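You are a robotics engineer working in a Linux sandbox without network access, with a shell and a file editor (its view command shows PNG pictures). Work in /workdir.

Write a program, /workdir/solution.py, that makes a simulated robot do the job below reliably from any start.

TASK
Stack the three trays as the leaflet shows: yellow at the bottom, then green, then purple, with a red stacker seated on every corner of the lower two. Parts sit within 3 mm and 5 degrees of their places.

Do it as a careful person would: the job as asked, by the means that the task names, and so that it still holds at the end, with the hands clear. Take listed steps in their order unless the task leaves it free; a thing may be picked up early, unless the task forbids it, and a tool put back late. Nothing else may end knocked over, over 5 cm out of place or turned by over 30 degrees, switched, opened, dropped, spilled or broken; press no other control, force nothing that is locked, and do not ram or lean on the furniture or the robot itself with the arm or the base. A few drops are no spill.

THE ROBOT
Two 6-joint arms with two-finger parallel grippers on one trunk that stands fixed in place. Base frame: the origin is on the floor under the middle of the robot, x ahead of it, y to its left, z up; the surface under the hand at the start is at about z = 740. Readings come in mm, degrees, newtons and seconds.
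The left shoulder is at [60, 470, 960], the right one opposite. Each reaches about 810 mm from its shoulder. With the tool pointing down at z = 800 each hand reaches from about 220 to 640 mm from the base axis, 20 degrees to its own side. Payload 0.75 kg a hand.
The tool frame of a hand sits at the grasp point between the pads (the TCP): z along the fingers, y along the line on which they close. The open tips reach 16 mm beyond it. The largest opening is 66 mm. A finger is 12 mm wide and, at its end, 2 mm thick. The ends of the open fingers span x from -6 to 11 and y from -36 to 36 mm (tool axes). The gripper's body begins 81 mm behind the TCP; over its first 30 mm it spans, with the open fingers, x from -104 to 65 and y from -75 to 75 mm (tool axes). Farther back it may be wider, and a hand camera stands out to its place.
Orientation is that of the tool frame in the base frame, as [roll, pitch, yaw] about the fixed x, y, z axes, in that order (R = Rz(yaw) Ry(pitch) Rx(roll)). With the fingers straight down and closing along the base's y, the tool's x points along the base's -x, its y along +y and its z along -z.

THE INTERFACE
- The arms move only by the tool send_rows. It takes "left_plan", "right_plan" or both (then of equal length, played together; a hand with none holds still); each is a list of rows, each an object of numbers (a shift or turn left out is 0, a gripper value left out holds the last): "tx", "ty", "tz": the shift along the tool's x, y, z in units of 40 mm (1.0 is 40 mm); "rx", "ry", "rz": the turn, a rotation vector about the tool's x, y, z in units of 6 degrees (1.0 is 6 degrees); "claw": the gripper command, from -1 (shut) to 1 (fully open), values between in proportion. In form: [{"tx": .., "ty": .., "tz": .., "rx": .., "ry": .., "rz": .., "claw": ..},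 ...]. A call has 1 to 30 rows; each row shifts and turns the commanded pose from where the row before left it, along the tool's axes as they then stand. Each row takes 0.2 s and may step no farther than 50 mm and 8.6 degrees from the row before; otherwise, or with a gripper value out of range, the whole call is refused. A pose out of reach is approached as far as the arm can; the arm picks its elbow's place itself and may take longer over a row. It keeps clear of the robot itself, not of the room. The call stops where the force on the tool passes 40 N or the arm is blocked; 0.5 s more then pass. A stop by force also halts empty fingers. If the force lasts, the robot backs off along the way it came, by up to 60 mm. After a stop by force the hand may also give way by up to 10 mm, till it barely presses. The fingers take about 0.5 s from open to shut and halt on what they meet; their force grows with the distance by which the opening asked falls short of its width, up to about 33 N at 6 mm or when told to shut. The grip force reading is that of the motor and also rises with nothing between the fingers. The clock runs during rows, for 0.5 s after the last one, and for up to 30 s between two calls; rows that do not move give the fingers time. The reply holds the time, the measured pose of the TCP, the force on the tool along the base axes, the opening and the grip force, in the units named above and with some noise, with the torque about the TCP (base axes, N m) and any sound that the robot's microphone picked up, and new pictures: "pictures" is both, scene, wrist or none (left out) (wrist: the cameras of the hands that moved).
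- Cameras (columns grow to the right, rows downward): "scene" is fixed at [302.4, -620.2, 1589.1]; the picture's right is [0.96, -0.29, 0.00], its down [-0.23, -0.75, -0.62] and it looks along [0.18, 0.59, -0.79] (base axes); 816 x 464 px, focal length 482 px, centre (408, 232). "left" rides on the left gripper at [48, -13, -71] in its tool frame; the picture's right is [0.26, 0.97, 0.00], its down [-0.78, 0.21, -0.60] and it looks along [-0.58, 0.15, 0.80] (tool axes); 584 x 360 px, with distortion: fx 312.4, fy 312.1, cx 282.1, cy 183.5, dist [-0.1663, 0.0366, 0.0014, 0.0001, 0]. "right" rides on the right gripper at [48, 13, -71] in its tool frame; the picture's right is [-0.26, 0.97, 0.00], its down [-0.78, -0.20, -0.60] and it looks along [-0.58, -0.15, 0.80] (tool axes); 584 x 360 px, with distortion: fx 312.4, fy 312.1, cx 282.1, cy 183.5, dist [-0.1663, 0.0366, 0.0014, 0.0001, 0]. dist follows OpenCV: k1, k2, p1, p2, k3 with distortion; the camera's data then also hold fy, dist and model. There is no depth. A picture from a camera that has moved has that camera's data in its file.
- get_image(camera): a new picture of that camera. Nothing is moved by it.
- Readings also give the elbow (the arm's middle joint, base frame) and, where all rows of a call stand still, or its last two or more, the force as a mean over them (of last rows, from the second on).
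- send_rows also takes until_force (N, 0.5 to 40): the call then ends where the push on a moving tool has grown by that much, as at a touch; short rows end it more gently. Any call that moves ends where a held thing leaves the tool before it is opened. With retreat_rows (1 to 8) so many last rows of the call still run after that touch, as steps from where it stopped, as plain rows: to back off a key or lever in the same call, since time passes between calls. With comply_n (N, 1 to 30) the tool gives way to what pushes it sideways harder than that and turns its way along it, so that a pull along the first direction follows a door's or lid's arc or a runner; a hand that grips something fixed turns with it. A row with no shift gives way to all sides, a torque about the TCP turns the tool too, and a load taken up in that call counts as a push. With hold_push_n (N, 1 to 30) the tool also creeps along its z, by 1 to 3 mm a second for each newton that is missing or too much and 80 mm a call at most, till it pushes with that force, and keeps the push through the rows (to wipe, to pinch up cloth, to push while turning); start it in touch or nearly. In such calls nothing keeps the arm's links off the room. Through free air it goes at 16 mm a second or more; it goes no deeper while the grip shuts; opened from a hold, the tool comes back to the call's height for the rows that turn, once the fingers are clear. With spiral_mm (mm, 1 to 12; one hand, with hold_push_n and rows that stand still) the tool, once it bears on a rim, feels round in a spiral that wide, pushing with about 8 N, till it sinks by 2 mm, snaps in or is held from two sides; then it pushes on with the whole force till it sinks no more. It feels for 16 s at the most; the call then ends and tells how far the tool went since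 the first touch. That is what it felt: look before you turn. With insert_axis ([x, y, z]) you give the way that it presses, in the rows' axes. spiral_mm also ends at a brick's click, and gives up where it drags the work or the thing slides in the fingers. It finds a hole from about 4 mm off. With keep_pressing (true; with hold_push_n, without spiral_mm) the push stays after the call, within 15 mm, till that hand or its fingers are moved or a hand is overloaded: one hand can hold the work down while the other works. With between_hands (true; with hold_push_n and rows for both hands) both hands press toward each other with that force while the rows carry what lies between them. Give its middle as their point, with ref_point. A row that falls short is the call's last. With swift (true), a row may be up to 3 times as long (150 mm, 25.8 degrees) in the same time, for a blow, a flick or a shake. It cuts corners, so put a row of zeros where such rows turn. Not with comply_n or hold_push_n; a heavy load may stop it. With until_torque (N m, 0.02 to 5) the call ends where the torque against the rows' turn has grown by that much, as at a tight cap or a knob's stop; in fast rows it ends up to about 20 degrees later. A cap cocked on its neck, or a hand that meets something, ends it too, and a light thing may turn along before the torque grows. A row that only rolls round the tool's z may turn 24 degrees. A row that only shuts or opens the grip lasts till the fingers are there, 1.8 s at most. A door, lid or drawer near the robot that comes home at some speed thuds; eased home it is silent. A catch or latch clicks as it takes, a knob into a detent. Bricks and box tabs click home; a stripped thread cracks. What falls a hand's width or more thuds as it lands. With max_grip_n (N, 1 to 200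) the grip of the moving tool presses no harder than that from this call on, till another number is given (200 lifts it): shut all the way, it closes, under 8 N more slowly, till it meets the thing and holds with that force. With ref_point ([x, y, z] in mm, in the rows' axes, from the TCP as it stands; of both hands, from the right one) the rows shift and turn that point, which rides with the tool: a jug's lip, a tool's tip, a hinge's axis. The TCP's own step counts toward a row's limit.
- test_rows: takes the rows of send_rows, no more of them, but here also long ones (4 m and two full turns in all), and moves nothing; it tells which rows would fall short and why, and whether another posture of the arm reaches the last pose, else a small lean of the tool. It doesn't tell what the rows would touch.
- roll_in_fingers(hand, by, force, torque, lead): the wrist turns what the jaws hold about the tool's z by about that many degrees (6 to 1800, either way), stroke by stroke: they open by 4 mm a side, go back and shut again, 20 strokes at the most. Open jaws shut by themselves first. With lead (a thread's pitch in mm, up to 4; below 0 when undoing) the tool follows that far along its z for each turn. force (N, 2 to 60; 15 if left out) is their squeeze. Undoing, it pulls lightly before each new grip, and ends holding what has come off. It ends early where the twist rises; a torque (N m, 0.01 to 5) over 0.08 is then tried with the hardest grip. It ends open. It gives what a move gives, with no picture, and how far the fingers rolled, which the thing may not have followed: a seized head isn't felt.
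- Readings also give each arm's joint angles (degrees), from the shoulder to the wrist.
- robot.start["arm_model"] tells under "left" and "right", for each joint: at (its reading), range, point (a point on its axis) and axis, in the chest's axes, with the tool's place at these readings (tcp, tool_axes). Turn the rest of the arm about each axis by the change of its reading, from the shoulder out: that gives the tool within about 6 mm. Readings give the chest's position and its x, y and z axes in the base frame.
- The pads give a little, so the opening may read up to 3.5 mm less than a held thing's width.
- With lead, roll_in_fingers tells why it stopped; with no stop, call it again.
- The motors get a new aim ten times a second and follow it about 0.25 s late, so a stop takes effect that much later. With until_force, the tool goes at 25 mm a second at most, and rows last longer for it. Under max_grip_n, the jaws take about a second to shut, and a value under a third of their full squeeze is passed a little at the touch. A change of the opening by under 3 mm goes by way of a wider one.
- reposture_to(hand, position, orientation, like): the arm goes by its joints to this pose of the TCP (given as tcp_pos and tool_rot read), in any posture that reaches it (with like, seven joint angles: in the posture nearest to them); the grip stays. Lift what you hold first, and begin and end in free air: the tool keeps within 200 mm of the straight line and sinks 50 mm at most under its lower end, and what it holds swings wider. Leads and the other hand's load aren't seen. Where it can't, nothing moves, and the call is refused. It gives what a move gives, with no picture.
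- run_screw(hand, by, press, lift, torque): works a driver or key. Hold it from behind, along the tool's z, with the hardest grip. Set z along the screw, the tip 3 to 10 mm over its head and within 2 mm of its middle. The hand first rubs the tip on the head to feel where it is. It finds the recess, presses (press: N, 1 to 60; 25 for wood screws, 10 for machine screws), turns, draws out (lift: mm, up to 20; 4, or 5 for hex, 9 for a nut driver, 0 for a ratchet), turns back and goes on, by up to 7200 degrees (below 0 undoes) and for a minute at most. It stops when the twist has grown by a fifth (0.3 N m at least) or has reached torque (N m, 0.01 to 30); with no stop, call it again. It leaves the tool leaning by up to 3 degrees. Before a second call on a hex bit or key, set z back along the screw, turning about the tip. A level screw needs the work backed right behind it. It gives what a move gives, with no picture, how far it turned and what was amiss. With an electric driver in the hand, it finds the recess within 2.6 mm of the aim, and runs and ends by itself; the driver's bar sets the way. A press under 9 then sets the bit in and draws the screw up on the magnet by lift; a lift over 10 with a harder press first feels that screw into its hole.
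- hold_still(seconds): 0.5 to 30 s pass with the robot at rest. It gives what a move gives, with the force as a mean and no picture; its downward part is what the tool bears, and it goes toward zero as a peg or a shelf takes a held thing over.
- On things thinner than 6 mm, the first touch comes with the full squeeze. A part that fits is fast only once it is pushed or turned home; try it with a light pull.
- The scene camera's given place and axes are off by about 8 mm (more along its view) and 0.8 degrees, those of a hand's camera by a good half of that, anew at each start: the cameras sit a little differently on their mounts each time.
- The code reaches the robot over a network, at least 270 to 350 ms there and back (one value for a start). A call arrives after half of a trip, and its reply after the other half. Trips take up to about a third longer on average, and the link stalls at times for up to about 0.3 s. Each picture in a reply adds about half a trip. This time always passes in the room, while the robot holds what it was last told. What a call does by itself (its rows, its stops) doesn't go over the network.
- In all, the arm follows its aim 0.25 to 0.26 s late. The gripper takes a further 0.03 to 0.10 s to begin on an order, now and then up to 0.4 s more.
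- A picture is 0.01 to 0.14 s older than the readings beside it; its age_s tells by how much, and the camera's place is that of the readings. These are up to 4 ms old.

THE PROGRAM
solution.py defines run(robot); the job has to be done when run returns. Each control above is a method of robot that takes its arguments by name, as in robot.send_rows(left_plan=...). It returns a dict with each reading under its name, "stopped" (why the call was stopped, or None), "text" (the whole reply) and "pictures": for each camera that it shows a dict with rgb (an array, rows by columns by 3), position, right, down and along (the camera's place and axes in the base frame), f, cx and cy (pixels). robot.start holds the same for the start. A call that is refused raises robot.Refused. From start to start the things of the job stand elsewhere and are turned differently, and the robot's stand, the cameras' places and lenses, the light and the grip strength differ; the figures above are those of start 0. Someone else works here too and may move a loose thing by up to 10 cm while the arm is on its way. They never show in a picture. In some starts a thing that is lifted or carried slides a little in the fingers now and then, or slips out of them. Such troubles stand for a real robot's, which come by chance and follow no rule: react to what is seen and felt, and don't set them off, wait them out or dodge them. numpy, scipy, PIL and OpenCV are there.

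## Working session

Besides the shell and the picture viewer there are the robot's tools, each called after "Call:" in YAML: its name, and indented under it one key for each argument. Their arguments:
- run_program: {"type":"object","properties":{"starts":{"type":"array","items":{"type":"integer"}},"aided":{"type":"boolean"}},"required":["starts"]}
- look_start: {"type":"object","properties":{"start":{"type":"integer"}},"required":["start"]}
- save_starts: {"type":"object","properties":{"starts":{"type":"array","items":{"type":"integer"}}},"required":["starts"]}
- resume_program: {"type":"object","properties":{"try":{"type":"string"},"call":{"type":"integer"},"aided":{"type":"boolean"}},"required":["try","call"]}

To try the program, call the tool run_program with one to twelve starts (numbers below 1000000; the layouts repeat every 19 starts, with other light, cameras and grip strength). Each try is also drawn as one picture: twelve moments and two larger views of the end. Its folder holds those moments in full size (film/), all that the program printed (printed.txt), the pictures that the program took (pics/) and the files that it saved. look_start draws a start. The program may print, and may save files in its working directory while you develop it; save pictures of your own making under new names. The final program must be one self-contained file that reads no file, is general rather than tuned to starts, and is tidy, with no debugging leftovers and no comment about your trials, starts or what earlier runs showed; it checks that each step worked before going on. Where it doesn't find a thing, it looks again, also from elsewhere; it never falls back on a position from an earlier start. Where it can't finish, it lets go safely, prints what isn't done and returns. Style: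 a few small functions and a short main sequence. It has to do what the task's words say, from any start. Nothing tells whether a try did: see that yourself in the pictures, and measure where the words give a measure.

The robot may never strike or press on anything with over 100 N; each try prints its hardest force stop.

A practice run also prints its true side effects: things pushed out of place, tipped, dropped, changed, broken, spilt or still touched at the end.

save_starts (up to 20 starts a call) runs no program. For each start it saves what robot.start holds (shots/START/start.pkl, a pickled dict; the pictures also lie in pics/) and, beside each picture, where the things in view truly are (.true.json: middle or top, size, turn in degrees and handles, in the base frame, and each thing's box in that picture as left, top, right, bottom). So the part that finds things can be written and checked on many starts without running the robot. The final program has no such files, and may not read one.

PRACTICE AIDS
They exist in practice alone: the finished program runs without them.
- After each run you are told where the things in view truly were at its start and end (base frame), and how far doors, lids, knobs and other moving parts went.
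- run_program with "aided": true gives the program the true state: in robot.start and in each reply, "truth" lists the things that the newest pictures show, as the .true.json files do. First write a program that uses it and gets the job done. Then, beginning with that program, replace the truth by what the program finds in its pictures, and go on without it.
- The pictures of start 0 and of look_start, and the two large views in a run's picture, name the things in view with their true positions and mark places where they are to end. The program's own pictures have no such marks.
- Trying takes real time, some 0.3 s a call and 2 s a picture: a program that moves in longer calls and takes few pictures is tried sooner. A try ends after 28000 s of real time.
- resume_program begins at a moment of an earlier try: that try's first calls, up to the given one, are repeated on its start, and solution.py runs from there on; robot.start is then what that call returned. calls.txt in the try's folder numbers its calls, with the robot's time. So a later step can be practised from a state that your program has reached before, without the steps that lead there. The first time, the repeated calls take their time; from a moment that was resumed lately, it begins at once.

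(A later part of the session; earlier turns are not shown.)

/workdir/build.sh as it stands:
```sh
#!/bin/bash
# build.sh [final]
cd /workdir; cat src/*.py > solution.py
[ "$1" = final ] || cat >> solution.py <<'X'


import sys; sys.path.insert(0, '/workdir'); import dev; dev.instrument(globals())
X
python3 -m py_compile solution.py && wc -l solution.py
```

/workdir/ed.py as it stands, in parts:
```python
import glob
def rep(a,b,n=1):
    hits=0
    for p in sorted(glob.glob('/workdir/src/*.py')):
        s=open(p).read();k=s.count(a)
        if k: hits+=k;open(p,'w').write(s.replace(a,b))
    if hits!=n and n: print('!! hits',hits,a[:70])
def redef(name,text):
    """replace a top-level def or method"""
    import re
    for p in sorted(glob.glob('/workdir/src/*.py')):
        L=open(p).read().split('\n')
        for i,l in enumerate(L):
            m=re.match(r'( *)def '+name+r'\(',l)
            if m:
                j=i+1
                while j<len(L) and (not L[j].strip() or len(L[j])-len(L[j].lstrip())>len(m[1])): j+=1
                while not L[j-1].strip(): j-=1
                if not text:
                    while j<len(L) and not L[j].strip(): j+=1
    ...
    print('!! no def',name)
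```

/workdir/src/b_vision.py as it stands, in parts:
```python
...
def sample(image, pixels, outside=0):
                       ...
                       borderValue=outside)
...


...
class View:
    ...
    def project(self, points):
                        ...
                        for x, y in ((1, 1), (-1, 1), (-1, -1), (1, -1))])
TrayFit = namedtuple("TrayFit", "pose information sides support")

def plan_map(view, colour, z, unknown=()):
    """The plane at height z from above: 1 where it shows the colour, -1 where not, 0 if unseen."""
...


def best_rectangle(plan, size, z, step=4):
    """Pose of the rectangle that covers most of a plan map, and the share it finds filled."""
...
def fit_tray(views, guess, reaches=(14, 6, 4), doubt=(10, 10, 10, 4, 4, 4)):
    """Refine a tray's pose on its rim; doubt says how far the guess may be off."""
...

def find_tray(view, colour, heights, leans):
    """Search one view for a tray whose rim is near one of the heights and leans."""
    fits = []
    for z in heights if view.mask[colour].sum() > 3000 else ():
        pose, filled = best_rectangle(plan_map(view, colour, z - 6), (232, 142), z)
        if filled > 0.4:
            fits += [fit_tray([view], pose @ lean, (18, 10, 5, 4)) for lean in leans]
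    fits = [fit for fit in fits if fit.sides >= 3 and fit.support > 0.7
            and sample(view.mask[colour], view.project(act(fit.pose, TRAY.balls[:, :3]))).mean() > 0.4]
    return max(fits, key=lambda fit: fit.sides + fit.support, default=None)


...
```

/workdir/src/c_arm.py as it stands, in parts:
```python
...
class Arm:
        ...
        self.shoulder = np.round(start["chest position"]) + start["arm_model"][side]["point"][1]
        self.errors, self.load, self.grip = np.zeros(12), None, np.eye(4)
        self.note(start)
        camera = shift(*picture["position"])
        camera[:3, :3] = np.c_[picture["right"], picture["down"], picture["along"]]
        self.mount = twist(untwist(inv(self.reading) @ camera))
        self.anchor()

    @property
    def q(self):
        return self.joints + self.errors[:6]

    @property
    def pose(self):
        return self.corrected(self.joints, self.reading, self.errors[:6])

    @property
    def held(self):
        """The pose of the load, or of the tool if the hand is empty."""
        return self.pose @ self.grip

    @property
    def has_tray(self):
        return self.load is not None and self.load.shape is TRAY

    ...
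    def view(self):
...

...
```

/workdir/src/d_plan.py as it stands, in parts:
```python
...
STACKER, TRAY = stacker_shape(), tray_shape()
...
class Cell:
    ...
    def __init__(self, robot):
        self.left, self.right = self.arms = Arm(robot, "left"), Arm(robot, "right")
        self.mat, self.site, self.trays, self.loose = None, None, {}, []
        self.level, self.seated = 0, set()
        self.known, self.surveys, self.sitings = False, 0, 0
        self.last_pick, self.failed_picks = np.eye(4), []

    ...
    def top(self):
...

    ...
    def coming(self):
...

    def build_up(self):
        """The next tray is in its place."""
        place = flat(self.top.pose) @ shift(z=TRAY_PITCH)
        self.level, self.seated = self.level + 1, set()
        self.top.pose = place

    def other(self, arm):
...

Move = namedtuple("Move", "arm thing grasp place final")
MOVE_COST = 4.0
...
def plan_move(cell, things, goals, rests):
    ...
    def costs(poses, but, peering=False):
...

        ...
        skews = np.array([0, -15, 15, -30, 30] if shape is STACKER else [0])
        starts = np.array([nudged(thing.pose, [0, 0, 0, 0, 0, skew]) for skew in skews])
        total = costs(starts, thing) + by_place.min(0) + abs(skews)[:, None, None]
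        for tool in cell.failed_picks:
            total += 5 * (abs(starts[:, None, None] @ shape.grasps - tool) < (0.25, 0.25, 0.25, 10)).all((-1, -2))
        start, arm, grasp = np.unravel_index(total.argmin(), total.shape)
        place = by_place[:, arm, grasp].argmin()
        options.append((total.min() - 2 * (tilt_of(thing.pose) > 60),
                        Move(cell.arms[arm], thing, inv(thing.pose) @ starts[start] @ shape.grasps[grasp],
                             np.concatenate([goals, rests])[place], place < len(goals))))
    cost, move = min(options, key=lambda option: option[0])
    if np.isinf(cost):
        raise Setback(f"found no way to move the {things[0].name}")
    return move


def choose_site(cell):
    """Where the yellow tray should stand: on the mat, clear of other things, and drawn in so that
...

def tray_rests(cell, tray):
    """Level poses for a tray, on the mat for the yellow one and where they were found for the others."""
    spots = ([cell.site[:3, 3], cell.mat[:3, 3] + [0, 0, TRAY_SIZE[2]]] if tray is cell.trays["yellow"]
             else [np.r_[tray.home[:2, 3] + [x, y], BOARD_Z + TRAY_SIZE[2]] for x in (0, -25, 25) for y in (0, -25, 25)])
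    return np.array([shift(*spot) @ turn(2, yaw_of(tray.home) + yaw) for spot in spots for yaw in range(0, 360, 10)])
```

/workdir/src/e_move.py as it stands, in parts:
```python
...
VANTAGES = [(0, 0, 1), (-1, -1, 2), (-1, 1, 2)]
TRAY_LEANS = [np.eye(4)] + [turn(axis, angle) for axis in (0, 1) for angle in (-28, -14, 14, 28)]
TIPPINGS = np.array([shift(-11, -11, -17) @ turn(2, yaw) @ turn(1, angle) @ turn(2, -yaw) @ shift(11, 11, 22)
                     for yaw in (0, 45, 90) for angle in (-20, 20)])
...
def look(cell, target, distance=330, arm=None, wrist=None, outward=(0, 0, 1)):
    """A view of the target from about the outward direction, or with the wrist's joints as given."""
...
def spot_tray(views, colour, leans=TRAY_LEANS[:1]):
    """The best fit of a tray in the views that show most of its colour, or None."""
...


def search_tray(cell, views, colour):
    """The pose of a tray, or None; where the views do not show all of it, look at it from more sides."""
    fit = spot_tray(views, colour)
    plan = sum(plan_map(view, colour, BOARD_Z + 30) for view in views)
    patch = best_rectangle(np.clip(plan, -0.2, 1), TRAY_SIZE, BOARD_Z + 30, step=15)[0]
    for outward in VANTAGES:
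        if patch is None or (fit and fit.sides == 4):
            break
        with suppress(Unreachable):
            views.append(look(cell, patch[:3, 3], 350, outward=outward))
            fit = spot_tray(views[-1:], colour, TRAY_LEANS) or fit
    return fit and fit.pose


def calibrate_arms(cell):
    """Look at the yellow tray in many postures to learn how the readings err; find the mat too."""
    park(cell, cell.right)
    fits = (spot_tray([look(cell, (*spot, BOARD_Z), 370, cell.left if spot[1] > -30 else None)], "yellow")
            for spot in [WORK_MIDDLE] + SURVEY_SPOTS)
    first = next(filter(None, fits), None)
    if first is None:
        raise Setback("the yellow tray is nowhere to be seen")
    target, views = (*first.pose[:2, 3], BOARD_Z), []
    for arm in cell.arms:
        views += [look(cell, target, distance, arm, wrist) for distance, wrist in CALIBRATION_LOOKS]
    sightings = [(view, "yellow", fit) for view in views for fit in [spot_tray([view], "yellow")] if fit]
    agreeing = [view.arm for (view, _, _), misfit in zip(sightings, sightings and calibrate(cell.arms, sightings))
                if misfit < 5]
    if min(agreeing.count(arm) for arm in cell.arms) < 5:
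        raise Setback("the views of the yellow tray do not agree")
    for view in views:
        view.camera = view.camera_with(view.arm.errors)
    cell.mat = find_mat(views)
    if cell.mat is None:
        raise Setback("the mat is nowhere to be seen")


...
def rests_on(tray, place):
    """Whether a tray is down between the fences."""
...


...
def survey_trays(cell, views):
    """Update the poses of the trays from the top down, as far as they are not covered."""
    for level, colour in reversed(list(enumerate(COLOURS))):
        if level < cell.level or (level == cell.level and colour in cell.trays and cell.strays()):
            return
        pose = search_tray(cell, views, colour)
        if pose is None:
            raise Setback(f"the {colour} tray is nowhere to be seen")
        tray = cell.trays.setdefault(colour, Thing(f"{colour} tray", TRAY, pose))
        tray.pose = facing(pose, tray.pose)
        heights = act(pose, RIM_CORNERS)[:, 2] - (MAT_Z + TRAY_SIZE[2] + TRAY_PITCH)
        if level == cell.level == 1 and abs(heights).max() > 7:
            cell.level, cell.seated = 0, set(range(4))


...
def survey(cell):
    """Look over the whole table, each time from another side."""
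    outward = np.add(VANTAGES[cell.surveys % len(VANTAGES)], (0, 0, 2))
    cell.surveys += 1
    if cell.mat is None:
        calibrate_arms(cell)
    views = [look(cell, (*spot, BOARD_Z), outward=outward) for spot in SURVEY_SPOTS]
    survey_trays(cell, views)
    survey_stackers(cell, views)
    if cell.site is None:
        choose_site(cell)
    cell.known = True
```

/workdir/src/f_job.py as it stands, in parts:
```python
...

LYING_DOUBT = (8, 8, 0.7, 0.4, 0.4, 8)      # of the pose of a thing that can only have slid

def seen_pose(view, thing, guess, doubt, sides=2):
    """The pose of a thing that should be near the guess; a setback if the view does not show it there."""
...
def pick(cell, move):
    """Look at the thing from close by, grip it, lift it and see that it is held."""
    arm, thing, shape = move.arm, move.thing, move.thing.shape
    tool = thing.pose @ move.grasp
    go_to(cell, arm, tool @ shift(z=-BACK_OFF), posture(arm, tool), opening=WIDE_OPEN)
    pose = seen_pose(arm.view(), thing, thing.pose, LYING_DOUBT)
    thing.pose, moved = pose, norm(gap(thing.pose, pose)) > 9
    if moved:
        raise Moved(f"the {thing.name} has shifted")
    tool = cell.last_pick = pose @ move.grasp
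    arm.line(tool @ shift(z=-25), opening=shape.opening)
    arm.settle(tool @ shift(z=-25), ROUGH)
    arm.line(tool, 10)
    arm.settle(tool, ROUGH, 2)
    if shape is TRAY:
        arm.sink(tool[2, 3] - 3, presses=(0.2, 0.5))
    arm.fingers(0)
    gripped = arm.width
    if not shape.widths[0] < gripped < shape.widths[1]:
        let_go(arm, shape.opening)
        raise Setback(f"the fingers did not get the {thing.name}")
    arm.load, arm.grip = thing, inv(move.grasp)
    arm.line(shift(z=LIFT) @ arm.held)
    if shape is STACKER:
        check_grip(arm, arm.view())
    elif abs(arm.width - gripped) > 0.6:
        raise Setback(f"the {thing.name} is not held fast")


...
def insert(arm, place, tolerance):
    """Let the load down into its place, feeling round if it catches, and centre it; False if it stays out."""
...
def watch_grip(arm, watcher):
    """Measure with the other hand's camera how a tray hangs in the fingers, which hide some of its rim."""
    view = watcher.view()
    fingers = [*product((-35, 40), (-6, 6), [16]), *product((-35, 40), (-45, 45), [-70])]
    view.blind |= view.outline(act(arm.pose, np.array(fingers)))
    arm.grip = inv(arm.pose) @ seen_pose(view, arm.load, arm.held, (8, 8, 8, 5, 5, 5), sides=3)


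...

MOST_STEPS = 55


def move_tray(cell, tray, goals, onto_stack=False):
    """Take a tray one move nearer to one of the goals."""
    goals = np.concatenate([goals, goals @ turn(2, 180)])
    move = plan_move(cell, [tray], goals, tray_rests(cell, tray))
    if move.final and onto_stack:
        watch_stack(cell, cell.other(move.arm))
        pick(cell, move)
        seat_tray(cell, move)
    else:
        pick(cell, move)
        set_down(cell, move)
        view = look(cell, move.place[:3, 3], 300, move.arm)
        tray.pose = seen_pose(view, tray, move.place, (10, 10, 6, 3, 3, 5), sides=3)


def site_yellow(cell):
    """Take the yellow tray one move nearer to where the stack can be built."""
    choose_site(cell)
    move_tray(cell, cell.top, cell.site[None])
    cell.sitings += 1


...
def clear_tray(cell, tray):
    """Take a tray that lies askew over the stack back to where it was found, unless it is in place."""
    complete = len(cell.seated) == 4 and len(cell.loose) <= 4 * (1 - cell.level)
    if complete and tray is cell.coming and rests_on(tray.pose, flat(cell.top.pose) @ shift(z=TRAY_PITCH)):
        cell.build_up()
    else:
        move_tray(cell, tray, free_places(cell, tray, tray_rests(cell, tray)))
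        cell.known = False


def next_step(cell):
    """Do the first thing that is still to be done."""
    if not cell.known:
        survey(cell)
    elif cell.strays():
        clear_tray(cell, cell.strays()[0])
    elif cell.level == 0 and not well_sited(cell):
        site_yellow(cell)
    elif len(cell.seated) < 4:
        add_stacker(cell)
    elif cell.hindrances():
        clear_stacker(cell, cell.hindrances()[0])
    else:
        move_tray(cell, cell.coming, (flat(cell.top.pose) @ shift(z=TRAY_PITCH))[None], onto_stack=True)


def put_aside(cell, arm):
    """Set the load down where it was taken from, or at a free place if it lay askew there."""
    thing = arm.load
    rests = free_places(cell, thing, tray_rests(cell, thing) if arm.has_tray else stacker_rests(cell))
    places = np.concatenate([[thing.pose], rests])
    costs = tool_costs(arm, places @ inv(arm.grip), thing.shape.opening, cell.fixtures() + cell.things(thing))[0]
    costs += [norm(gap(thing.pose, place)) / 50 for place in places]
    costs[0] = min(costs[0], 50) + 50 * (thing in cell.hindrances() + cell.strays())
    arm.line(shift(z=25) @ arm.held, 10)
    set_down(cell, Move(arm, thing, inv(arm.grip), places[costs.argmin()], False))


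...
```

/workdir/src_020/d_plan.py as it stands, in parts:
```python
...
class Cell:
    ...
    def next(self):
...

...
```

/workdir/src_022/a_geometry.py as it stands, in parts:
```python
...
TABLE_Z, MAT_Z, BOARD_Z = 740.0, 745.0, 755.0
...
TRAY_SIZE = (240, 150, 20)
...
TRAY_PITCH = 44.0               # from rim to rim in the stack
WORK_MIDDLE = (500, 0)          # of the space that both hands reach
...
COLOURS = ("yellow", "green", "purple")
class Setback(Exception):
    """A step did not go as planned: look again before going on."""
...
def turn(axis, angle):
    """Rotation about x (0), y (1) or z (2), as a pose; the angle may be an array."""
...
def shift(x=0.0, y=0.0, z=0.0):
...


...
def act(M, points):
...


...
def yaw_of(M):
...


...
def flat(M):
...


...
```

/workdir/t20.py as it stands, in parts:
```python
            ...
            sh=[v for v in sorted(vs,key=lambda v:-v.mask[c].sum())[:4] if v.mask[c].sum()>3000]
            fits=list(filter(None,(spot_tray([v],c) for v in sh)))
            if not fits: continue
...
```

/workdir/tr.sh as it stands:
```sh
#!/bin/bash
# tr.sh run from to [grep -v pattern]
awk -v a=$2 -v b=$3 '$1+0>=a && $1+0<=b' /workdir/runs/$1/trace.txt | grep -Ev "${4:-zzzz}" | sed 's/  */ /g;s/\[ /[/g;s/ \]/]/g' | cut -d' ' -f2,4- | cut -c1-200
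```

```bash
cd /workdir && python3 - <<'X'
from ed import *
redef('spot_tray','')
redef('find_tray','''
def find_tray(view, colour, leans=TRAY_LEANS[:1]):
    """Search one view for a tray, on the table or the stack, that leans about as one of these."""
    fits = []
    for z in BOARD_Z + 15 + TRAY_PITCH * np.arange(COLOURS.index(colour) + 1):
        pose, filled = best_rectangle(plan_map(view, colour, z - 6), (232, 142), z)
        if filled > 0.4:
            fits += [fit_tray([view], pose @ lean, (18, 10, 5, 4)) for lean in leans]
    fits = [fit for fit in fits if fit.sides >= 3 and fit.support > 0.7
            and sample(view.mask[colour], view.project(act(fit.pose, TRAY.balls[:, :3]))).mean() > 0.4]
    return max(fits, key=lambda fit: fit.sides + fit.support, default=None)


def showing(views, colour):
    """The views that show most of a colour."""
    return sorted(views, key=lambda view: -view.mask[colour].sum())[:4]
''')
rep('''TRAY_LEANS = [np.eye(4)] + [turn(axis, angle) for axis in (0, 1) for angle in (-28, -14, 14, 28)]
''','')
rep('''TrayFit = namedtuple''','''TRAY_LEANS = [np.eye(4)] + [turn(axis, angle) for axis in (0, 1) for angle in (-28, -14, 14, 28)]
TrayFit = namedtuple''')
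redef('search_tray','''
def search_tray(cell, views, colour):
    """The pose of a tray; till several views agree on all its sides, look at it from elsewhere."""
    fits = [find_tray(view, colour) for view in showing(views, colour)]
    plan = sum(plan_map(view, colour, BOARD_Z + 30) for view in views)
    patch = best_rectangle(np.clip(plan, -0.2, 1), TRAY_SIZE, BOARD_Z + 30, step=15)[0]
    for outward in VANTAGES if patch is not None else ():
        agreed = [fit_tray(showing(views, colour), fit.pose) for fit in fits if fit]
        best = max(agreed, key=lambda fit: fit.support, default=None)
        if best and best.sides == 4 and best.support > 0.7:
            return best.pose
        with suppress(Unreachable):
            views.append(look(cell, patch[:3, 3], 350, outward=outward))
            fits.insert(0, find_tray(views[-1], colour, TRAY_LEANS))
    if not any(fits):
        raise Setback(f"the {colour} tray is nowhere to be seen")
    return next(filter(None, fits)).pose
''')
rep('''        if pose is None:
            raise Setback(f"the {colour} tray is nowhere to be seen")
        tray = cell''','''        tray = cell''')
rep('''(spot_tray([look(cell, (*spot, BOARD_Z), 370, cell.left if spot[1] > -30 else None)], "yellow")''','''(find_tray(look(cell, (*spot, BOARD_Z), 370, cell.left if spot[1] > -30 else None), "yellow")''')
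rep('''[spot_tray([view], "yellow")]''','''[find_tray(view, "yellow")]''')
X
grep -n spot_tray src/*.py; ./tr.sh 022_start35 1090 1212 'travel|step' | cut -c1-170; ./tr.sh 022_start35 695 712 | cut -c1-170
```

```text
2086.7 green tray [508.3 7.6 810.1] y90.9 t0.4 [-0.7 1.6 1.2 0.5 0.1 0.1] sides 4 sup 0.98 | err [-0.6 -1.4 1.1] y-89.0 t0
2086.7 True [0.2 -0.5 0. 0.1 0. 0.4] sup 0.66 sc 8
2086.7 True [-0.2 0.5 -0. 0. -0.1 -0.2] sup 0.77 sc 9
2086.7 True [-0.4 0.9 0. 0. 0.1 0.1] sup 0.72 sc 8
2086.7 True [0.1 -0.7 0. 0.1 0.1 -0.3] sup 0.69 sc 9
2086.7 left purple tray [435.9 305.2 774.8] y88.4 t0.3 tool [362.2 307.1 781.3] y88.3 t171.9 to [509. 6. 852.9] y90.8 t0.0 True
2092.8 purple tray [436. 306.4 775.3] y88.2 t0.6 [0.1 1.2 0.5 -0. -0.3 -0.2] sides 3 sup 1.00 | err [0.1 -0.6 0.3] y-92.0 t0
2094.8 [-1.9 -0.8 -0.6 -0.2 0.4 -0.4] lead [-0.1 0.1 0.3 0.1 -0.5 -0.2]
2096.5 [-1.6 0.1 0.5 0.2 0.3 -0.3] lead [0.1 0.3 0.3 -0.5 -0.9 0.4]
2099.6 3.2 lead [0.1 1.1 0.3 -0.2 -0.4 0.3]
2101.2 0 2.8
2102.9 [1.2 -0.8 2.3 -0.1 -0.4 -0.2] lead [0.1 -2. -0.7 0.3 0.2 -0.5]
2102.9 the purple tray is not held fast
2102.9
2104.0 stopped in row 1 (left hand): the held thing left the tool; the commanded pose is now the measured one
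2105.1 stopped in row 1 (left hand): the held thing left the tool; the commanded pose is now the measured one
2108.6 12 12.0
2110.8 [-0.2 0.4 0.9 -0.2 -0.2 -0.1] lead [0. -1.7 -0.9 0.3 0.3 -0.6]
2110.8 ok
2110.8
2169.3 True [0. 0.9 -0.1 0.1 -0.2 -0.1] sup 0.65 sc 21
2169.3 True [-0.4 -0.3 0.1 -0. 0.1 0.2] sup 0.71 sc 25
2169.3 True [0.3 1.1 0.1 -0.1 0. 0.3] sup 0.68 sc 23
2169.3 True [-1. -0. 0.1 -0.1 0. -0.6] sup 0.57 sc 9
2169.3 True [-0.1 -0.6 0. -0.1 -0. -0.3] sup 0.70 sc 18
2169.3 True [-0.5 -1.3 0. -0.1 -0. -0.9] sup 0.73 sc 4
2169.3 True [-0.7 0.3 0.1 -0. 0. -0.] sup 0.74 sc 46
2169.3 True [-1.8 -0.5 0.2 -0.2 -0. 0.5] sup 0.75 sc 17
2169.3 True [-0.9 -0.2 0.1 -0.1 -0. 0.3] sup 0.43 sc 5
2169.3 True [-0.1 0.6 0. -0.1 0. 0.6] sup 0.75 sc 18
2169.3 True [-0.7 -0.2 0.2 0.1 -0.1 -0.1] sup 0.75 sc 26
2169.3 True [0.2 -0.7 0.1 -0.1 -0.1 0.] sup 0.74 sc 22
2169.3 [443.6 113.5 821.1] y-89.0 t1.3 sup 0.52 lead 93
2169.3 [568.1 115. 822.7] y-179.8 t1.9 sup 0.58 lead 49
2169.3 [571.9 -98.6 824.1] y91.2 t1.3 sup 0.72 lead 102
2169.3 [447.4 -101.2 823.] y1.2 t0.9 sup 0.68 lead 79
2169.3 [548. 12. 745.] y90.0 t0.0 {0, 1, 2, 3}
2169.3 tray [434.5 303.4 774.4] y88.4 t0.5
2169.3 tray [508.4 7. 808.9] y90.9 t0.6
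2169.3 tray [510.1 6.9 764.9] y90.6 t0.7
2180.3 green tray [508.7 7.2 810.4] y90.9 t0.4 [0.3 0.2 1.4 0.3 0.1 0.1] sides 4 sup 0.94 | err [-0.2 -1.8 1.4] y-89.0 t0
2180.3 True [-0.2 -0.7 -0. 0.1 -0. 0.6] sup 0.59 sc 5
2180.3 True [0.1 0.2 0. 0. -0. -0.3] sup 0.79 sc 11
2180.3 True [-0.2 1. 0. -0. 0.1 0.1] sup 0.78 sc 15
2180.3 True [-0.2 -0.7 0. 0.1 0.1 -0.2] sup 0.67 sc 11
2180.3 left purple tray [434.5 303.4 774.4] y88.4 t0.5 tool [508.1 301.6 781.8] y-91.6 t172.2 to [508.4 7. 852.9] y-89.1 t0.0 True
2187.0 purple tray [433.4 304.7 774.7] y88.5 t0.2 [-1.1 1.3 0.3 0.2 0.2 0.1] sides 3 sup 0.98 | err [-1.6 -0.3 -0.3] y-91.0 t0
2189.0 [-0.2 0.6 -1.3 0.1 -0.1 0.2] lead [0.2 -0.2 -0.2 0.2 0.1 -0.1]
2190.7 [0.1 -0.3 0.7 0.1 0.2 -0.3] lead [0.3 -0.3 0.4 0.2 -0.7 -0.1]
2193.8 3.4 lead [0.2 0.9 0.1 0.1 -0.2 -0.3]
2195.1 0 2.8
2196.8 [-1.2 0.9 0.4 0.1 0.2 0.2] lead [0.2 -3. -1. -0. 0. 0.5]
2196.8
2199.2 green tray [508.8 7. 810.4] y90.9 t0.2 [0.4 -0. 1.5 0.3 0.3 0.] sides 4 sup 0.97 | err [-0.1 -2. 1.4] y-89.0 t0
2199.2 True [0.1 -0.5 0. 0.1 -0. 0.4] sup 0.60 sc 9
2199.2 True [-0.1 0.5 0. 0.1 -0.1 -0.2] sup 0.78 sc 7
2199.2 True [-0.5 0.5 0. 0. 0. -0.3] sup 0.74 sc 11
2199.2 True [-0.1 -0.8 0. 0.1 0. -0.1] sup 0.69 sc 9
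2210.0 purple tray [511.5 19.1 878.] y-84.1 t8.7 [0.2 4.9 -13.6 1.6 7.9 3.5] sides 4 sup 1.00 | err [-1. -1.7 2.1] y96.0 t9
2211.9 [-0.3 0.6 -1.3 0.2 0.2 0.2] lead [-0.6 -3.7 0.1 0.1 -0.8 1.3]
2213.0 purple tray [510. 13.6 871.2] y-84.2 t2.3 [0.8 6.9 -1.9 0.1 2.5 4.6] sides 4 sup 0.98 | err [-0.4 -2.4 2.2] y96.0 t2
2220.3 [-0.7 0.5 7.2 0.4 0.5 -0.1] lead [0.1 -0. -0.4 0.2 -0. -0.4]
2223.4 [0. -0. 6.9 0.3 0.6 0.] 1.5
2226.6 [1.1 -0.5 7.1 0.2 0.3 0.1] 2.5
2228.1 [0.9 -0.3 7. 0.2 0.3 0.2] lead [0.1 0.3 -0.1 0.1 0. -0.2]
2230.2 [1.3 -0.8 0.1 0.3 0. -0.1] lead [0.1 -4. 0.1 -0.1 -0.8 -0.2]
2231.3 the purple tray is not where it should be
2231.3 purple tray None sides 1 sup 0.07 
2231.3
2238.1 stopped in row 4 (left hand): the held thing left the tool; the commanded pose is now the measured one
2239.2 stopped in row 4 (left hand): the held thing left the tool; the commanded pose is now the measured one
2240.8 12 12.0
2243.0 [1. 0.6 0. 0. -0.3 0.1] lead [-0.1 -2.7 -1.2 -0.2 0.4 0.]
2243.0 ok
2243.0
2303.4 [445.7 112.8 822.8] y-89.8 t2.7 sup 0.54 lead 63
2303.4 [570.3 114.6 822.8] y-178.8 t2.9 sup 0.48 lead 50
2303.4 [548. 12. 745.] y90.0 t0.0 {0, 1, 2, 3}
2303.4 tray [571.7 -36.2 840.7] y-114.2 t12.4
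2303.4 tray [508.4 7. 808.9] y90.9 t0.6
2303.4 tray [510.1 6.9 764.9] y90.6 t0.7
2303.4
2303.4 found no way to move the purple tray
2303.4
696 sink 2.7 lead [-0.2 0.5 -0.7 -0.1 0. 0.]
697 fingers 0 2.8
698 line [-1.5 -0.2 -2.7 0.1 0.4 0.1] lead [-0.1 -3.4 -1.1 0.2 0.1 -0.1]
698 SEAT_TRAY
699 travel right [16 22 102 85 53 71] [-0.9 1.4 -0.7 0.2 0.1 0.]
700 seen yellow tray [510.9 7.1 766.6] y90.7 t0.7 [0.4 -0.5 0.9 0.1 0.7 0.] sides 4 sup 0.97 | err [-0.2 -2. 1.6] y-89.0 t0
700 sits True [-1. -1.1 -0. 0.2 -0. 0.4] sup 0.61 sc 4
700 sits True [0.3 2.7 0.2 0.1 -0.1 -0.1] sup 0.69 sc 7
700 sits True [-0.7 0.3 0. 0. -0. 0.1] sup 0.77 sc 9
700 sits True [-1.2 -1.5 0. 0.2 -0.1 -0.6] sup 0.69 sc 13
701 travel left [-49 54 42 -5 78 41] [-1.8 -0.5 -2.6 -0.1 0.3 -0.2]
702 SETBACK the green tray is not where it should be
702 seen green tray None sides 1 sup 0.14 
702 RECOVER
707 line [0. 0.9 -1.9 0.3 0.2 0.1] lead [0. -3.9 -0.6 -0. -0.3 -0.]
707 SET_DOWN
708 STOPPED stopped in row 4 (left hand): the held thing left the tool; the commanded pose is now the measured one
709 SETBACK stopped in row 4 (left hand): the held thing left the tool; the commanded pose is now the measured one
710 fingers 12 12.0
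711 line [1.1 0.3 -1.5 -0.2 0.2 0.3] lead [0. -0. -1.8 -0.2 0.8 -0.2]
711 recover ok
711 SURVEY
712 travel left [-25 5 100 0 75 40] [1.2 -0.1 2.8 -0.1 -0.4 0.2]
```

```bash
cd /workdir && python3 - <<'X'
import json,glob,numpy as np
for s in range(19):
    T={}
    for f in glob.glob(f'shots/{s}/**/*.true.json',recursive=True):
        j=json.load(open(f));j=j if isinstance(j,list) else j.get('things',j)
        for t in j: T[t['name']]=t
    st=np.array([t['centre'] for t in T.values() if 'stacker' in t['name']])
    print(s,len(st),st.mean(0).round(),[(t['name'],t['centre'][:2],t['size'][:2],t['yaw']) for t in T.values() if 'board' in t['name'] or 'mat' in t['name']])
X
cat t4.py
```

```text
0 2 [ 614. -368.  762.] [('stacker board', [560.0, -349.0], [230.0, 230.0], -73.0), ('green mat', [568.0, -23.0], [270.0, 190.0], -92.0), ('tray board', [527.0, 294.0], [260.0, 330.0], -99.0)]
1 2 [ 450. -368.  754.] [('green mat', [479.0, -15.0], [270.0, 190.0], -90.0), ('stacker board', [402.0, -294.0], [230.0, 230.0], -95.0), ('tray board', [435.0, 321.0], [260.0, 330.0], -93.0)]
2 2 [ 500. -346.  762.] [('green mat', [536.0, -35.0], [270.0, 190.0], -90.0), ('stacker board', [486.0, -325.0], [230.0, 230.0], -90.0), ('tray board', [478.0, 261.0], [260.0, 330.0], -95.0)]
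3 2 [ 532. -265.  752.] [('green mat', [513.0, 38.0], [270.0, 190.0], -97.0), ('tray board', [493.0, 369.0], [260.0, 330.0], -92.0), ('stacker board', [449.0, -254.0], [230.0, 230.0], -92.0)]
4 2 [ 546. -418.  752.] [('green mat', [548.0, -18.0], [270.0, 190.0], -89.0), ('stacker board', [521.0, -335.0], [230.0, 230.0], -86.0), ('tray board', [482.0, 269.0], [260.0, 330.0], -91.0)]
5 2 [ 472. -314.  762.] [('stacker board', [420.0, -265.0], [230.0, 230.0], -88.0), ('green mat', [470.0, 39.0], [270.0, 190.0], -85.0)]
6 2 [ 544. -363.  758.] [('green mat', [511.0, -45.0], [270.0, 190.0], -86.0), ('stacker board', [472.0, -331.0], [230.0, 230.0], -87.0), ('tray board', [466.0, 252.0], [260.0, 330.0], -91.0)]
7 2 [ 575. -344.  754.] [('green mat', [509.0, -42.0], [270.0, 190.0], -98.0), ('stacker board', [486.0, -325.0], [230.0, 230.0], -90.0), ('tray board', [480.0, 290.0], [260.0, 330.0], -85.0)]
8 2 [ 486. -290.  762.] [('stacker board', [436.0, -275.0], [230.0, 230.0], -90.0), ('green mat', [461.0, 36.0], [270.0, 190.0], -88.0), ('tray board', [426.0, 334.0], [260.0, 330.0], -90.0)]
9 2 [ 536. -270.  762.] [('stacker board', [504.0, -231.0], [230.0, 230.0], -96.0), ('green mat', [534.0, 66.0], [270.0, 190.0], -96.0), ('tray board', [478.0, 394.0], [260.0, 330.0], -94.0)]
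10 2 [ 563. -346.  754.] [('stacker board', [486.0, -325.0], [230.0, 230.0], -90.0), ('green mat', [509.0, -26.0], [270.0, 190.0], -90.0)]
11 2 [ 624. -340.  762.] [('stacker board', [566.0, -312.0], [230.0, 230.0], -86.0), ('green mat', [586.0, -35.0], [270.0, 190.0], -90.0)]
12 2 [ 574. -309.  762.] [('stacker board', [521.0, -271.0], [230.0, 230.0], -83.0), ('green mat', [536.0, 15.0], [270.0, 190.0], -90.0)]
13 2 [ 505. -294.  754.] [('stacker board', [486.0, -225.0], [230.0, 230.0], -90.0), ('green mat', [509.0, 75.0], [270.0, 190.0], -91.0), ('tray board', [486.0, 370.0], [260.0, 330.0], -90.0)]
14 2 [ 568. -340.  754.] [('stacker board', [491.0, -306.0], [230.0, 230.0], -90.0), ('green mat', [559.0, -19.0], [270.0, 190.0], -92.0), ('tray board', [475.0, 287.0], [260.0, 330.0], -96.0)]
15 2 [ 584. -412.  752.] [('green mat', [552.0, -38.0], [270.0, 190.0], -87.0), ('stacker board', [491.0, -353.0], [230.0, 230.0], -82.0), ('tray board', [483.0, 274.0], [260.0, 330.0], -96.0)]
16 2 [ 594. -331.  762.] [('green mat', [550.0, 15.0], [270.0, 190.0], -89.0), ('stacker board', [563.0, -290.0], [230.0, 230.0], -98.0), ('tray board', [524.0, 305.0], [260.0, 330.0], -92.0)]
17 2 [ 522. -332.  762.] [('stacker board', [471.0, -291.0], [230.0, 230.0], -91.0), ('green mat', [468.0, 24.0], [270.0, 190.0], -88.0), ('tray board', [430.0, 334.0], [260.0, 330.0], -83.0)]
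18 2 [ 497. -312.  754.] [('stacker board', [470.0, -228.0], [230.0, 230.0], -90.0), ('green mat', [546.0, 59.0], [270.0, 190.0], -100.0)]
# symbolic planner test on the truth of all layouts
import pickle,time,sys,json,glob
exec(''.join(open(f).read() for f in sorted(glob.glob('src/*.py'))))
np.set_printoptions(precision=0,suppress=True,linewidth=200)
class R:
    class Refused(Exception):pass
    def reposture_to(s,**k): raise s.Refused()
rng=np.random.default_rng(int(sys.argv[1]) if len(sys.argv)>1 else 0)
for s in map(int,sys.argv[2:] or range(19)):
    r=R();r.start=pickle.load(open(f'shots/{s}/start.pkl','rb'));cell=Cell(r);T={}
    for f in glob.glob(f'shots/{s}/pics/*.true.json'):
        for t in json.load(open(f))['things']: T[(t['name'],tuple(t['centre']))]=t
    for t in T.values():
        P=shift(*t['centre'])@turn(2,t['yaw'])
        if 'mat' in t['name']: cell.mat=P;P[2,3]=MAT_Z
        if 'corner' in t['name']: cell.loose.append(Thing('stacker',STACKER,P@turn(0,t['tilt'])@turn(2,90*rng.integers(4)) if not t['tilt'] else shift(*t['centre'])@turn(2,rng.uniform(0,360))@turn(0,t['tilt'])@turn(2,90*rng.integers(4))))
        for n,c in zip(('egg','pea','berry'),COLOURS):
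            if n in t['name']: cell.trays[c]=Thing(c,TRAY,P@shift(z=10))
    out=[];t0=time.time();n=0
    def bring(things,goals,rests):
        global n
        w=''
        for i in range(6):
            m=plan_move(cell,things,goals,rests);n+=1
            G=m.thing.shape.grasps;k=min(range(len(G)),key=lambda k:norm(gap(G[k],m.grasp)))
            w+=m.arm.side[0]+f'{180-tilt_of(m.thing.pose@m.grasp):.0f}>{180-tilt_of(m.place@G[k]):.0f}'+'!'*bool(m.thing.shape.grasp_costs[k]>2)+'~'*bool(norm(gap(G[k],m.grasp))>1)
            m.thing.pose=m.place
            if m.final:
                c,q=tool_costs(m.arm,(m.place@G[k])[None],50,[])
                out.append(w+f'(c{180-tilt_of(m.place@G[k]@m.arm.mount):.0f},j{q[0,1]:.0f})');return m.thing
        raise Setback('loop '+w)
    try:
        choose_site(cell);S=cell.site;Y=cell.trays['yellow']
        if apart(S,Y.pose)>15 or abs(gap(facing(Y.pose,S),S)[5])>8: bring([Y],np.array([S,S@turn(2,180)]),tray_rests(cell,Y))
        for lv in (0,1):
            for c in sorted(range(4),key=lambda c:-(cell.top.pose@SEATS[c])[0,3]):
                cell.loose.remove(bring(cell.loose,(cell.top.pose@SEATS[c])[None],stacker_rests(cell)));cell.seated.add(c)
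            S=cell.top.pose@shift(z=43);Y=cell.trays[COLOURS[lv+1]];out.append('T')
            bring([Y],np.array([S,S@turn(2,180)]),tray_rests(cell,Y));cell.level+=1;cell.seated=set()
    except Setback as e: out.append('FAIL '+str(e))
    print(s,n,f'{(time.time()-t0)/max(n,1):.1f}s',' '.join(out))
```

```bash
cd /workdir && python3 - <<'X'
from ed import *
# skew kept apart from the grasp
rep('''Move = namedtuple("Move", "arm thing grasp place final")''','''Move = namedtuple("Move", "arm thing grasp place final skew")     # closing fingers undo the skew''')
rep('''                        Move(cell.arms[arm], thing, inv(thing.pose) @ starts[start] @ shape.grasps[grasp],
                             np.concatenate([goals, rests])[place], place < len(goals))))''',
'''                        Move(cell.arms[arm], thing, shape.grasps[grasp], np.concatenate([goals, rests])[place],
                             place < len(goals), inv(thing.pose) @ starts[start])))''')
rep('''    tool = thing.pose @ move.grasp
''','''    tool = thing.pose @ move.skew @ move.grasp
''')
rep('cell.last_pick = pose @ move.grasp','cell.last_pick = pose @ move.skew @ move.grasp')
rep('places[costs.argmin()], False))','places[costs.argmin()], False, None))')
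# slips seen by the watcher
rep('''    arm.grip = inv(arm.pose) @ seen_pose(view, arm.load, arm.held, (8, 8, 8, 5, 5, 5), sides=3)
''','''    for slip in TRAY_SLIPS:
        with suppress(Setback):
            guess = arm.pose @ slip @ arm.grip
            arm.grip = inv(arm.pose) @ seen_pose(view, arm.load, guess, (8, 8, 8, 5, 5, 5), sides=3)
            return
    raise Setback(f"the {arm.load.name} does not show in the fingers")
''')
rep('''LYING_DOUBT = ''','''TRAY_SLIPS = [np.eye(4)] + [turn(axis, angle) for angle in (-8, 8, -16, 16) for axis in range(3)]
LYING_DOUBT = ''')
# spare spot
rep('''self.mat, self.site, self.trays, self.loose = None, None, {}, []''','''self.mat = self.site = self.depot = None
        self.trays, self.loose = {}, []''')
rep('''    if cell.site is None:
        choose_site(cell)
''','''    if cell.site is None:
        cell.depot = np.median([stacker.pose[:2, 3] for stacker in cell.loose] or [WORK_MIDDLE], 0)
        choose_site(cell)
''')
redef('tray_rests','''
def tray_rests(cell, tray):
    """Level poses for a tray: the yellow one on the mat, others where they or the stackers were found."""
    if tray is cell.trays["yellow"]:
        spots = cell.site[:3, 3], cell.mat[:3, 3] + [0, 0, TRAY_SIZE[2]]
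    else:
        spots = [(*spot + offset, BOARD_Z + TRAY_SIZE[2]) for spot in (tray.home[:2, 3], cell.depot)
                 for offset in product((0, -25, 25), repeat=2)]
    return np.array([shift(*spot) @ turn(2, yaw_of(tray.home) + yaw)
                     for spot in spots for yaw in range(0, 360, 10)])
''')
rep('''    goals = np.concatenate([goals, goals @ turn(2, 180)])
''','')
rep('cell.site[None])','cell.site @ BOTH_WAYS)')
rep('(flat(cell.top.pose) @ shift(z=TRAY_PITCH))[None], onto_stack=True)','cell.next_place @ BOTH_WAYS, onto_stack=True)')
rep('rests_on(tray.pose, flat(cell.top.pose) @ shift(z=TRAY_PITCH))','rests_on(tray.pose, cell.next_place)')
rep('''    def build_up(self):
        """The next tray is in its place."""
        place = flat(self.top.pose) @ shift(z=TRAY_PITCH)
        self.level, self.seated = self.level + 1, set()
        self.top.pose = place
''','''    @property
    def next_place(self):
        return flat(self.top.pose) @ shift(z=TRAY_PITCH)

    def build_up(self):
        """The coming tray is in its place."""
        self.coming.pose = self.next_place
        self.level, self.seated = self.level + 1, set()
''')
rep('MOST_STEPS = 55\n','MOST_STEPS = 60\nBOTH_WAYS = turn(2, [0, 180])\n')
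X
sed -i 's/choose_site(cell);S=cell.site/cell.depot=np.median([t.pose[:2,3] for t in cell.loose],0);choose_site(cell);S=cell.site/' t4.py; python3 t4.py 0 | cut -c1-330; ./build.sh
```

```text
0 15 0.5s r32>32!(c68,j52) r0>0l22>22(c16,j60) r22>22(c16,j59) r0>0l22>22(c16,j43) r22>22(c16,j41) T l8>8(c44,j60) r0>0l22>22(c16,j56) r34>34(c9,j57) r11>11l22>22(c16,j38) r22>22(c16,j37) T l16>16!(c52,j51)
1 13 0.6s r0>0(c37,j61) r22>22(c16,j54) r0>0l22>22(c16,j54) r34>34(c9,j63) r11>11(c26,j49) T l0>0(c37,j58) r22>22(c16,j46) r0>0l11>11(c26,j55) r34>34(c9,j59) r11>11(c48,j34) T l8>8(c44,j48)
2 14 0.6s r0>0(c37,j61) r22>22(c16,j57) r0>0l22>22(c16,j59) r34>34(c9,j62) r22>22(c16,j36) T l16>16!(c52,j55) r11>11(c26,j58) r0>0l22>22(c16,j55) r34>34(c9,j58) r22>22!r45>45(c13,j30) T l16>16!(c52,j53)
3 16 0.6s l0>0(c37,j60) r0>0l22>22(c16,j53) r22>22(c16,j56) r0>0l11>11(c26,j51) r22>22(c16,j38) T l0>0(c37,j57) r0>0l22>22(c16,j49) r22>22(c16,j53) r11>11l11>11(c26,j48) r11>11r45>45(c13,j35) T l8>8(c44,j48)
4 17 0.5s r0>0r8>8(c29,j60) r22>22(c16,j57) r0>0l22>22(c16,j55) r22>22(c16,j41) r0>0l11>11(c26,j54) T l8>8(c44,j57) r22>22(c16,j53) r6>22l22>22(c16,j52) r45>45(c13,j35) r24>22!l34>56l22>22(c16,j35) T l8>8(c29,j54)
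5 15 0.6s l0>0(c37,j59) r22>22(c16,j58) r0>0l22>22(c16,j47) r22>22(c16,j37) r34>34(c9,j65) T l0>0(c37,j55) r22>22(c16,j49) r0>0l11>11(c26,j49) r0>0(c37,j41) r11>11l34>56l11>11(c26,j32) T l0>0(c37,j52)
6 15 0.5s r0>0(c37,j60) r22>22(c16,j54) r0>0l22>22(c16,j60) r11>11(c26,j51) r13>34(c9,j63) T l16>16!(c52,j58) r22>22(c16,j61) r0>0l22>22(c16,j56) r11>11r45>45(c13,j35) r11>11!l45>45(c13,j38) T l16>16!(c22,j54)
7 14 0.5s r0>0(c37,j60) r0>0l22>22(c16,j57) r22>22(c16,j49) r34>34(c9,j63) r22>22(c16,j56) T l8>8(c44,j57) r11>11l22>22(c16,j53) r22>22(c16,j48) r0>0l11>11(c26,j51) r11>11(c26,j45) T l8>8(c29,j53)
8 15 0.6s l0>0(c37,j53) r22>22(c16,j52) r0>0l22>22(c16,j45) r22>22(c16,j55) r34>34(c9,j62) T l0>0(c37,j49) r22>22(c16,j48) r0>0l11>11(c26,j44) r22>22(c16,j51) r7>0!l34>56l11>11(c26,j28) T l0>0(c37,j46)
9 15 0.5s l0>0(c37,j57) r0>0l22>22(c16,j51) r34>34(c9,j57) r0>0l22>22(c16,j54) r22>22(c16,j45) T l8>8(c44,j48) r11>11l22>22(c16,j56) r22>22(c16,j58) r0>0l11>11(c26,j44) r22>22(c16,j38) T l0>0(c37,j50)
10 14 0.5s r8>8(c44,j57) r22>22(c16,j57) r0>0l22>22(c16,j57) r0>0l11>11(c26,j52) r11>11(c26,j51) T l8>8(c44,j54) r22>22(c16,j49) r0>0l11>11(c26,j56) r47>34(c9,j60) r22>22(c16,j33) T l8>8(c44,j51)
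11 16 0.5s r40>40!(c76,j52) r34>34(c9,j56) r0>0l34>34(c9,j59) r11>11l22>22(c16,j45) r22>22(c16,j42) T l16>16!(c22,j60) r45>45(c13,j61) r0>0l34>34(c9,j55) r22>22l22>22(c16,j41) r34>34r11>11(c26,j42) T l24>24!(c60,j52)
12 16 0.5s l16>16!l0>0(c37,j61) r22>22(c16,j60) r11>11l22>22(c16,j58) r11>11l11>11(c26,j51) r22>22(c16,j42) T l0>0(c37,j58) r22>22(c16,j57) r30>22l22>22(c16,j54) r11>11l45>45(c13,j33) r45>45(c13,j36) T l8>8(c44,j49)
13 15 0.5s l0>0(c37,j53) r0>0l22>22(c16,j53) r34>34(c9,j57) r0>0l22>22(c16,j51) r22>22(c16,j44) T l0>0(c37,j49) r19>11l22>22(c16,j49) r22>22(c16,j58) r0>0l11>11(c26,j41) r22>22(c16,j38) T l0>0(c37,j46)
14 15 0.5s r16>16!(c52,j57) r0>0l22>22(c16,j58) r22>22(c16,j57) r0>0l11>11(c26,j55) r11>11(c26,j56) T l8>8(c44,j58) r11>11l45>45(c13,j46) r45>45(c13,j53) r34>56l11>11(c26,j53) r45>45(c13,j34) T l8>8(c29,j55)
15 16 0.5s r8>8(c44,j57) r6>22(c16,j55) r0>0l34>34(c9,j59) r22>22(c16,j38) r45>45l11>11(c26,j45) T l16>16!(c52,j56) r45>45(c13,j56) r0>0l45>45(c13,j53) r0>0r45>45(c13,j31) r34>56l0>0(c37,j47) T l16>16!(c52,j54)
16 14 0.5s l16>16!(c52,j57) r22>22(c16,j58) r0>0l22>22(c16,j57) r11>11(c26,j56) l34>34(c9,j40) T l8>8(c44,j59) r34>34(c9,j58) r22>22l22>22(c16,j60) r45>45(c13,j33) r45>45l22>22(c16,j36) T l16>16!(c52,j50)
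17 14 0.6s r22>22(c16,j53) r0>0l22>22(c16,j49) r11>11(c26,j52) r11>11l22>22(c16,j52) T l0>0(c37,j52) r22>22(c16,j54) r0>0l11>11(c26,j47) r45>45(c13,j32) r34>56l11>11(c26,j41) T l0>0(c37,j49)
18 15 0.5s l0>0(c37,j58) r0>0l22>22(c16,j52) r22>22(c16,j61) r0>0l22>22(c16,j56) r22>22(c16,j42) T l0>0(c37,j55) r19>11l22>22(c16,j48) r22>22(c16,j57) r0>0l45>45(c13,j34) r45>45(c13,j35) T l0>0(c37,j52)
1520 solution.py
```

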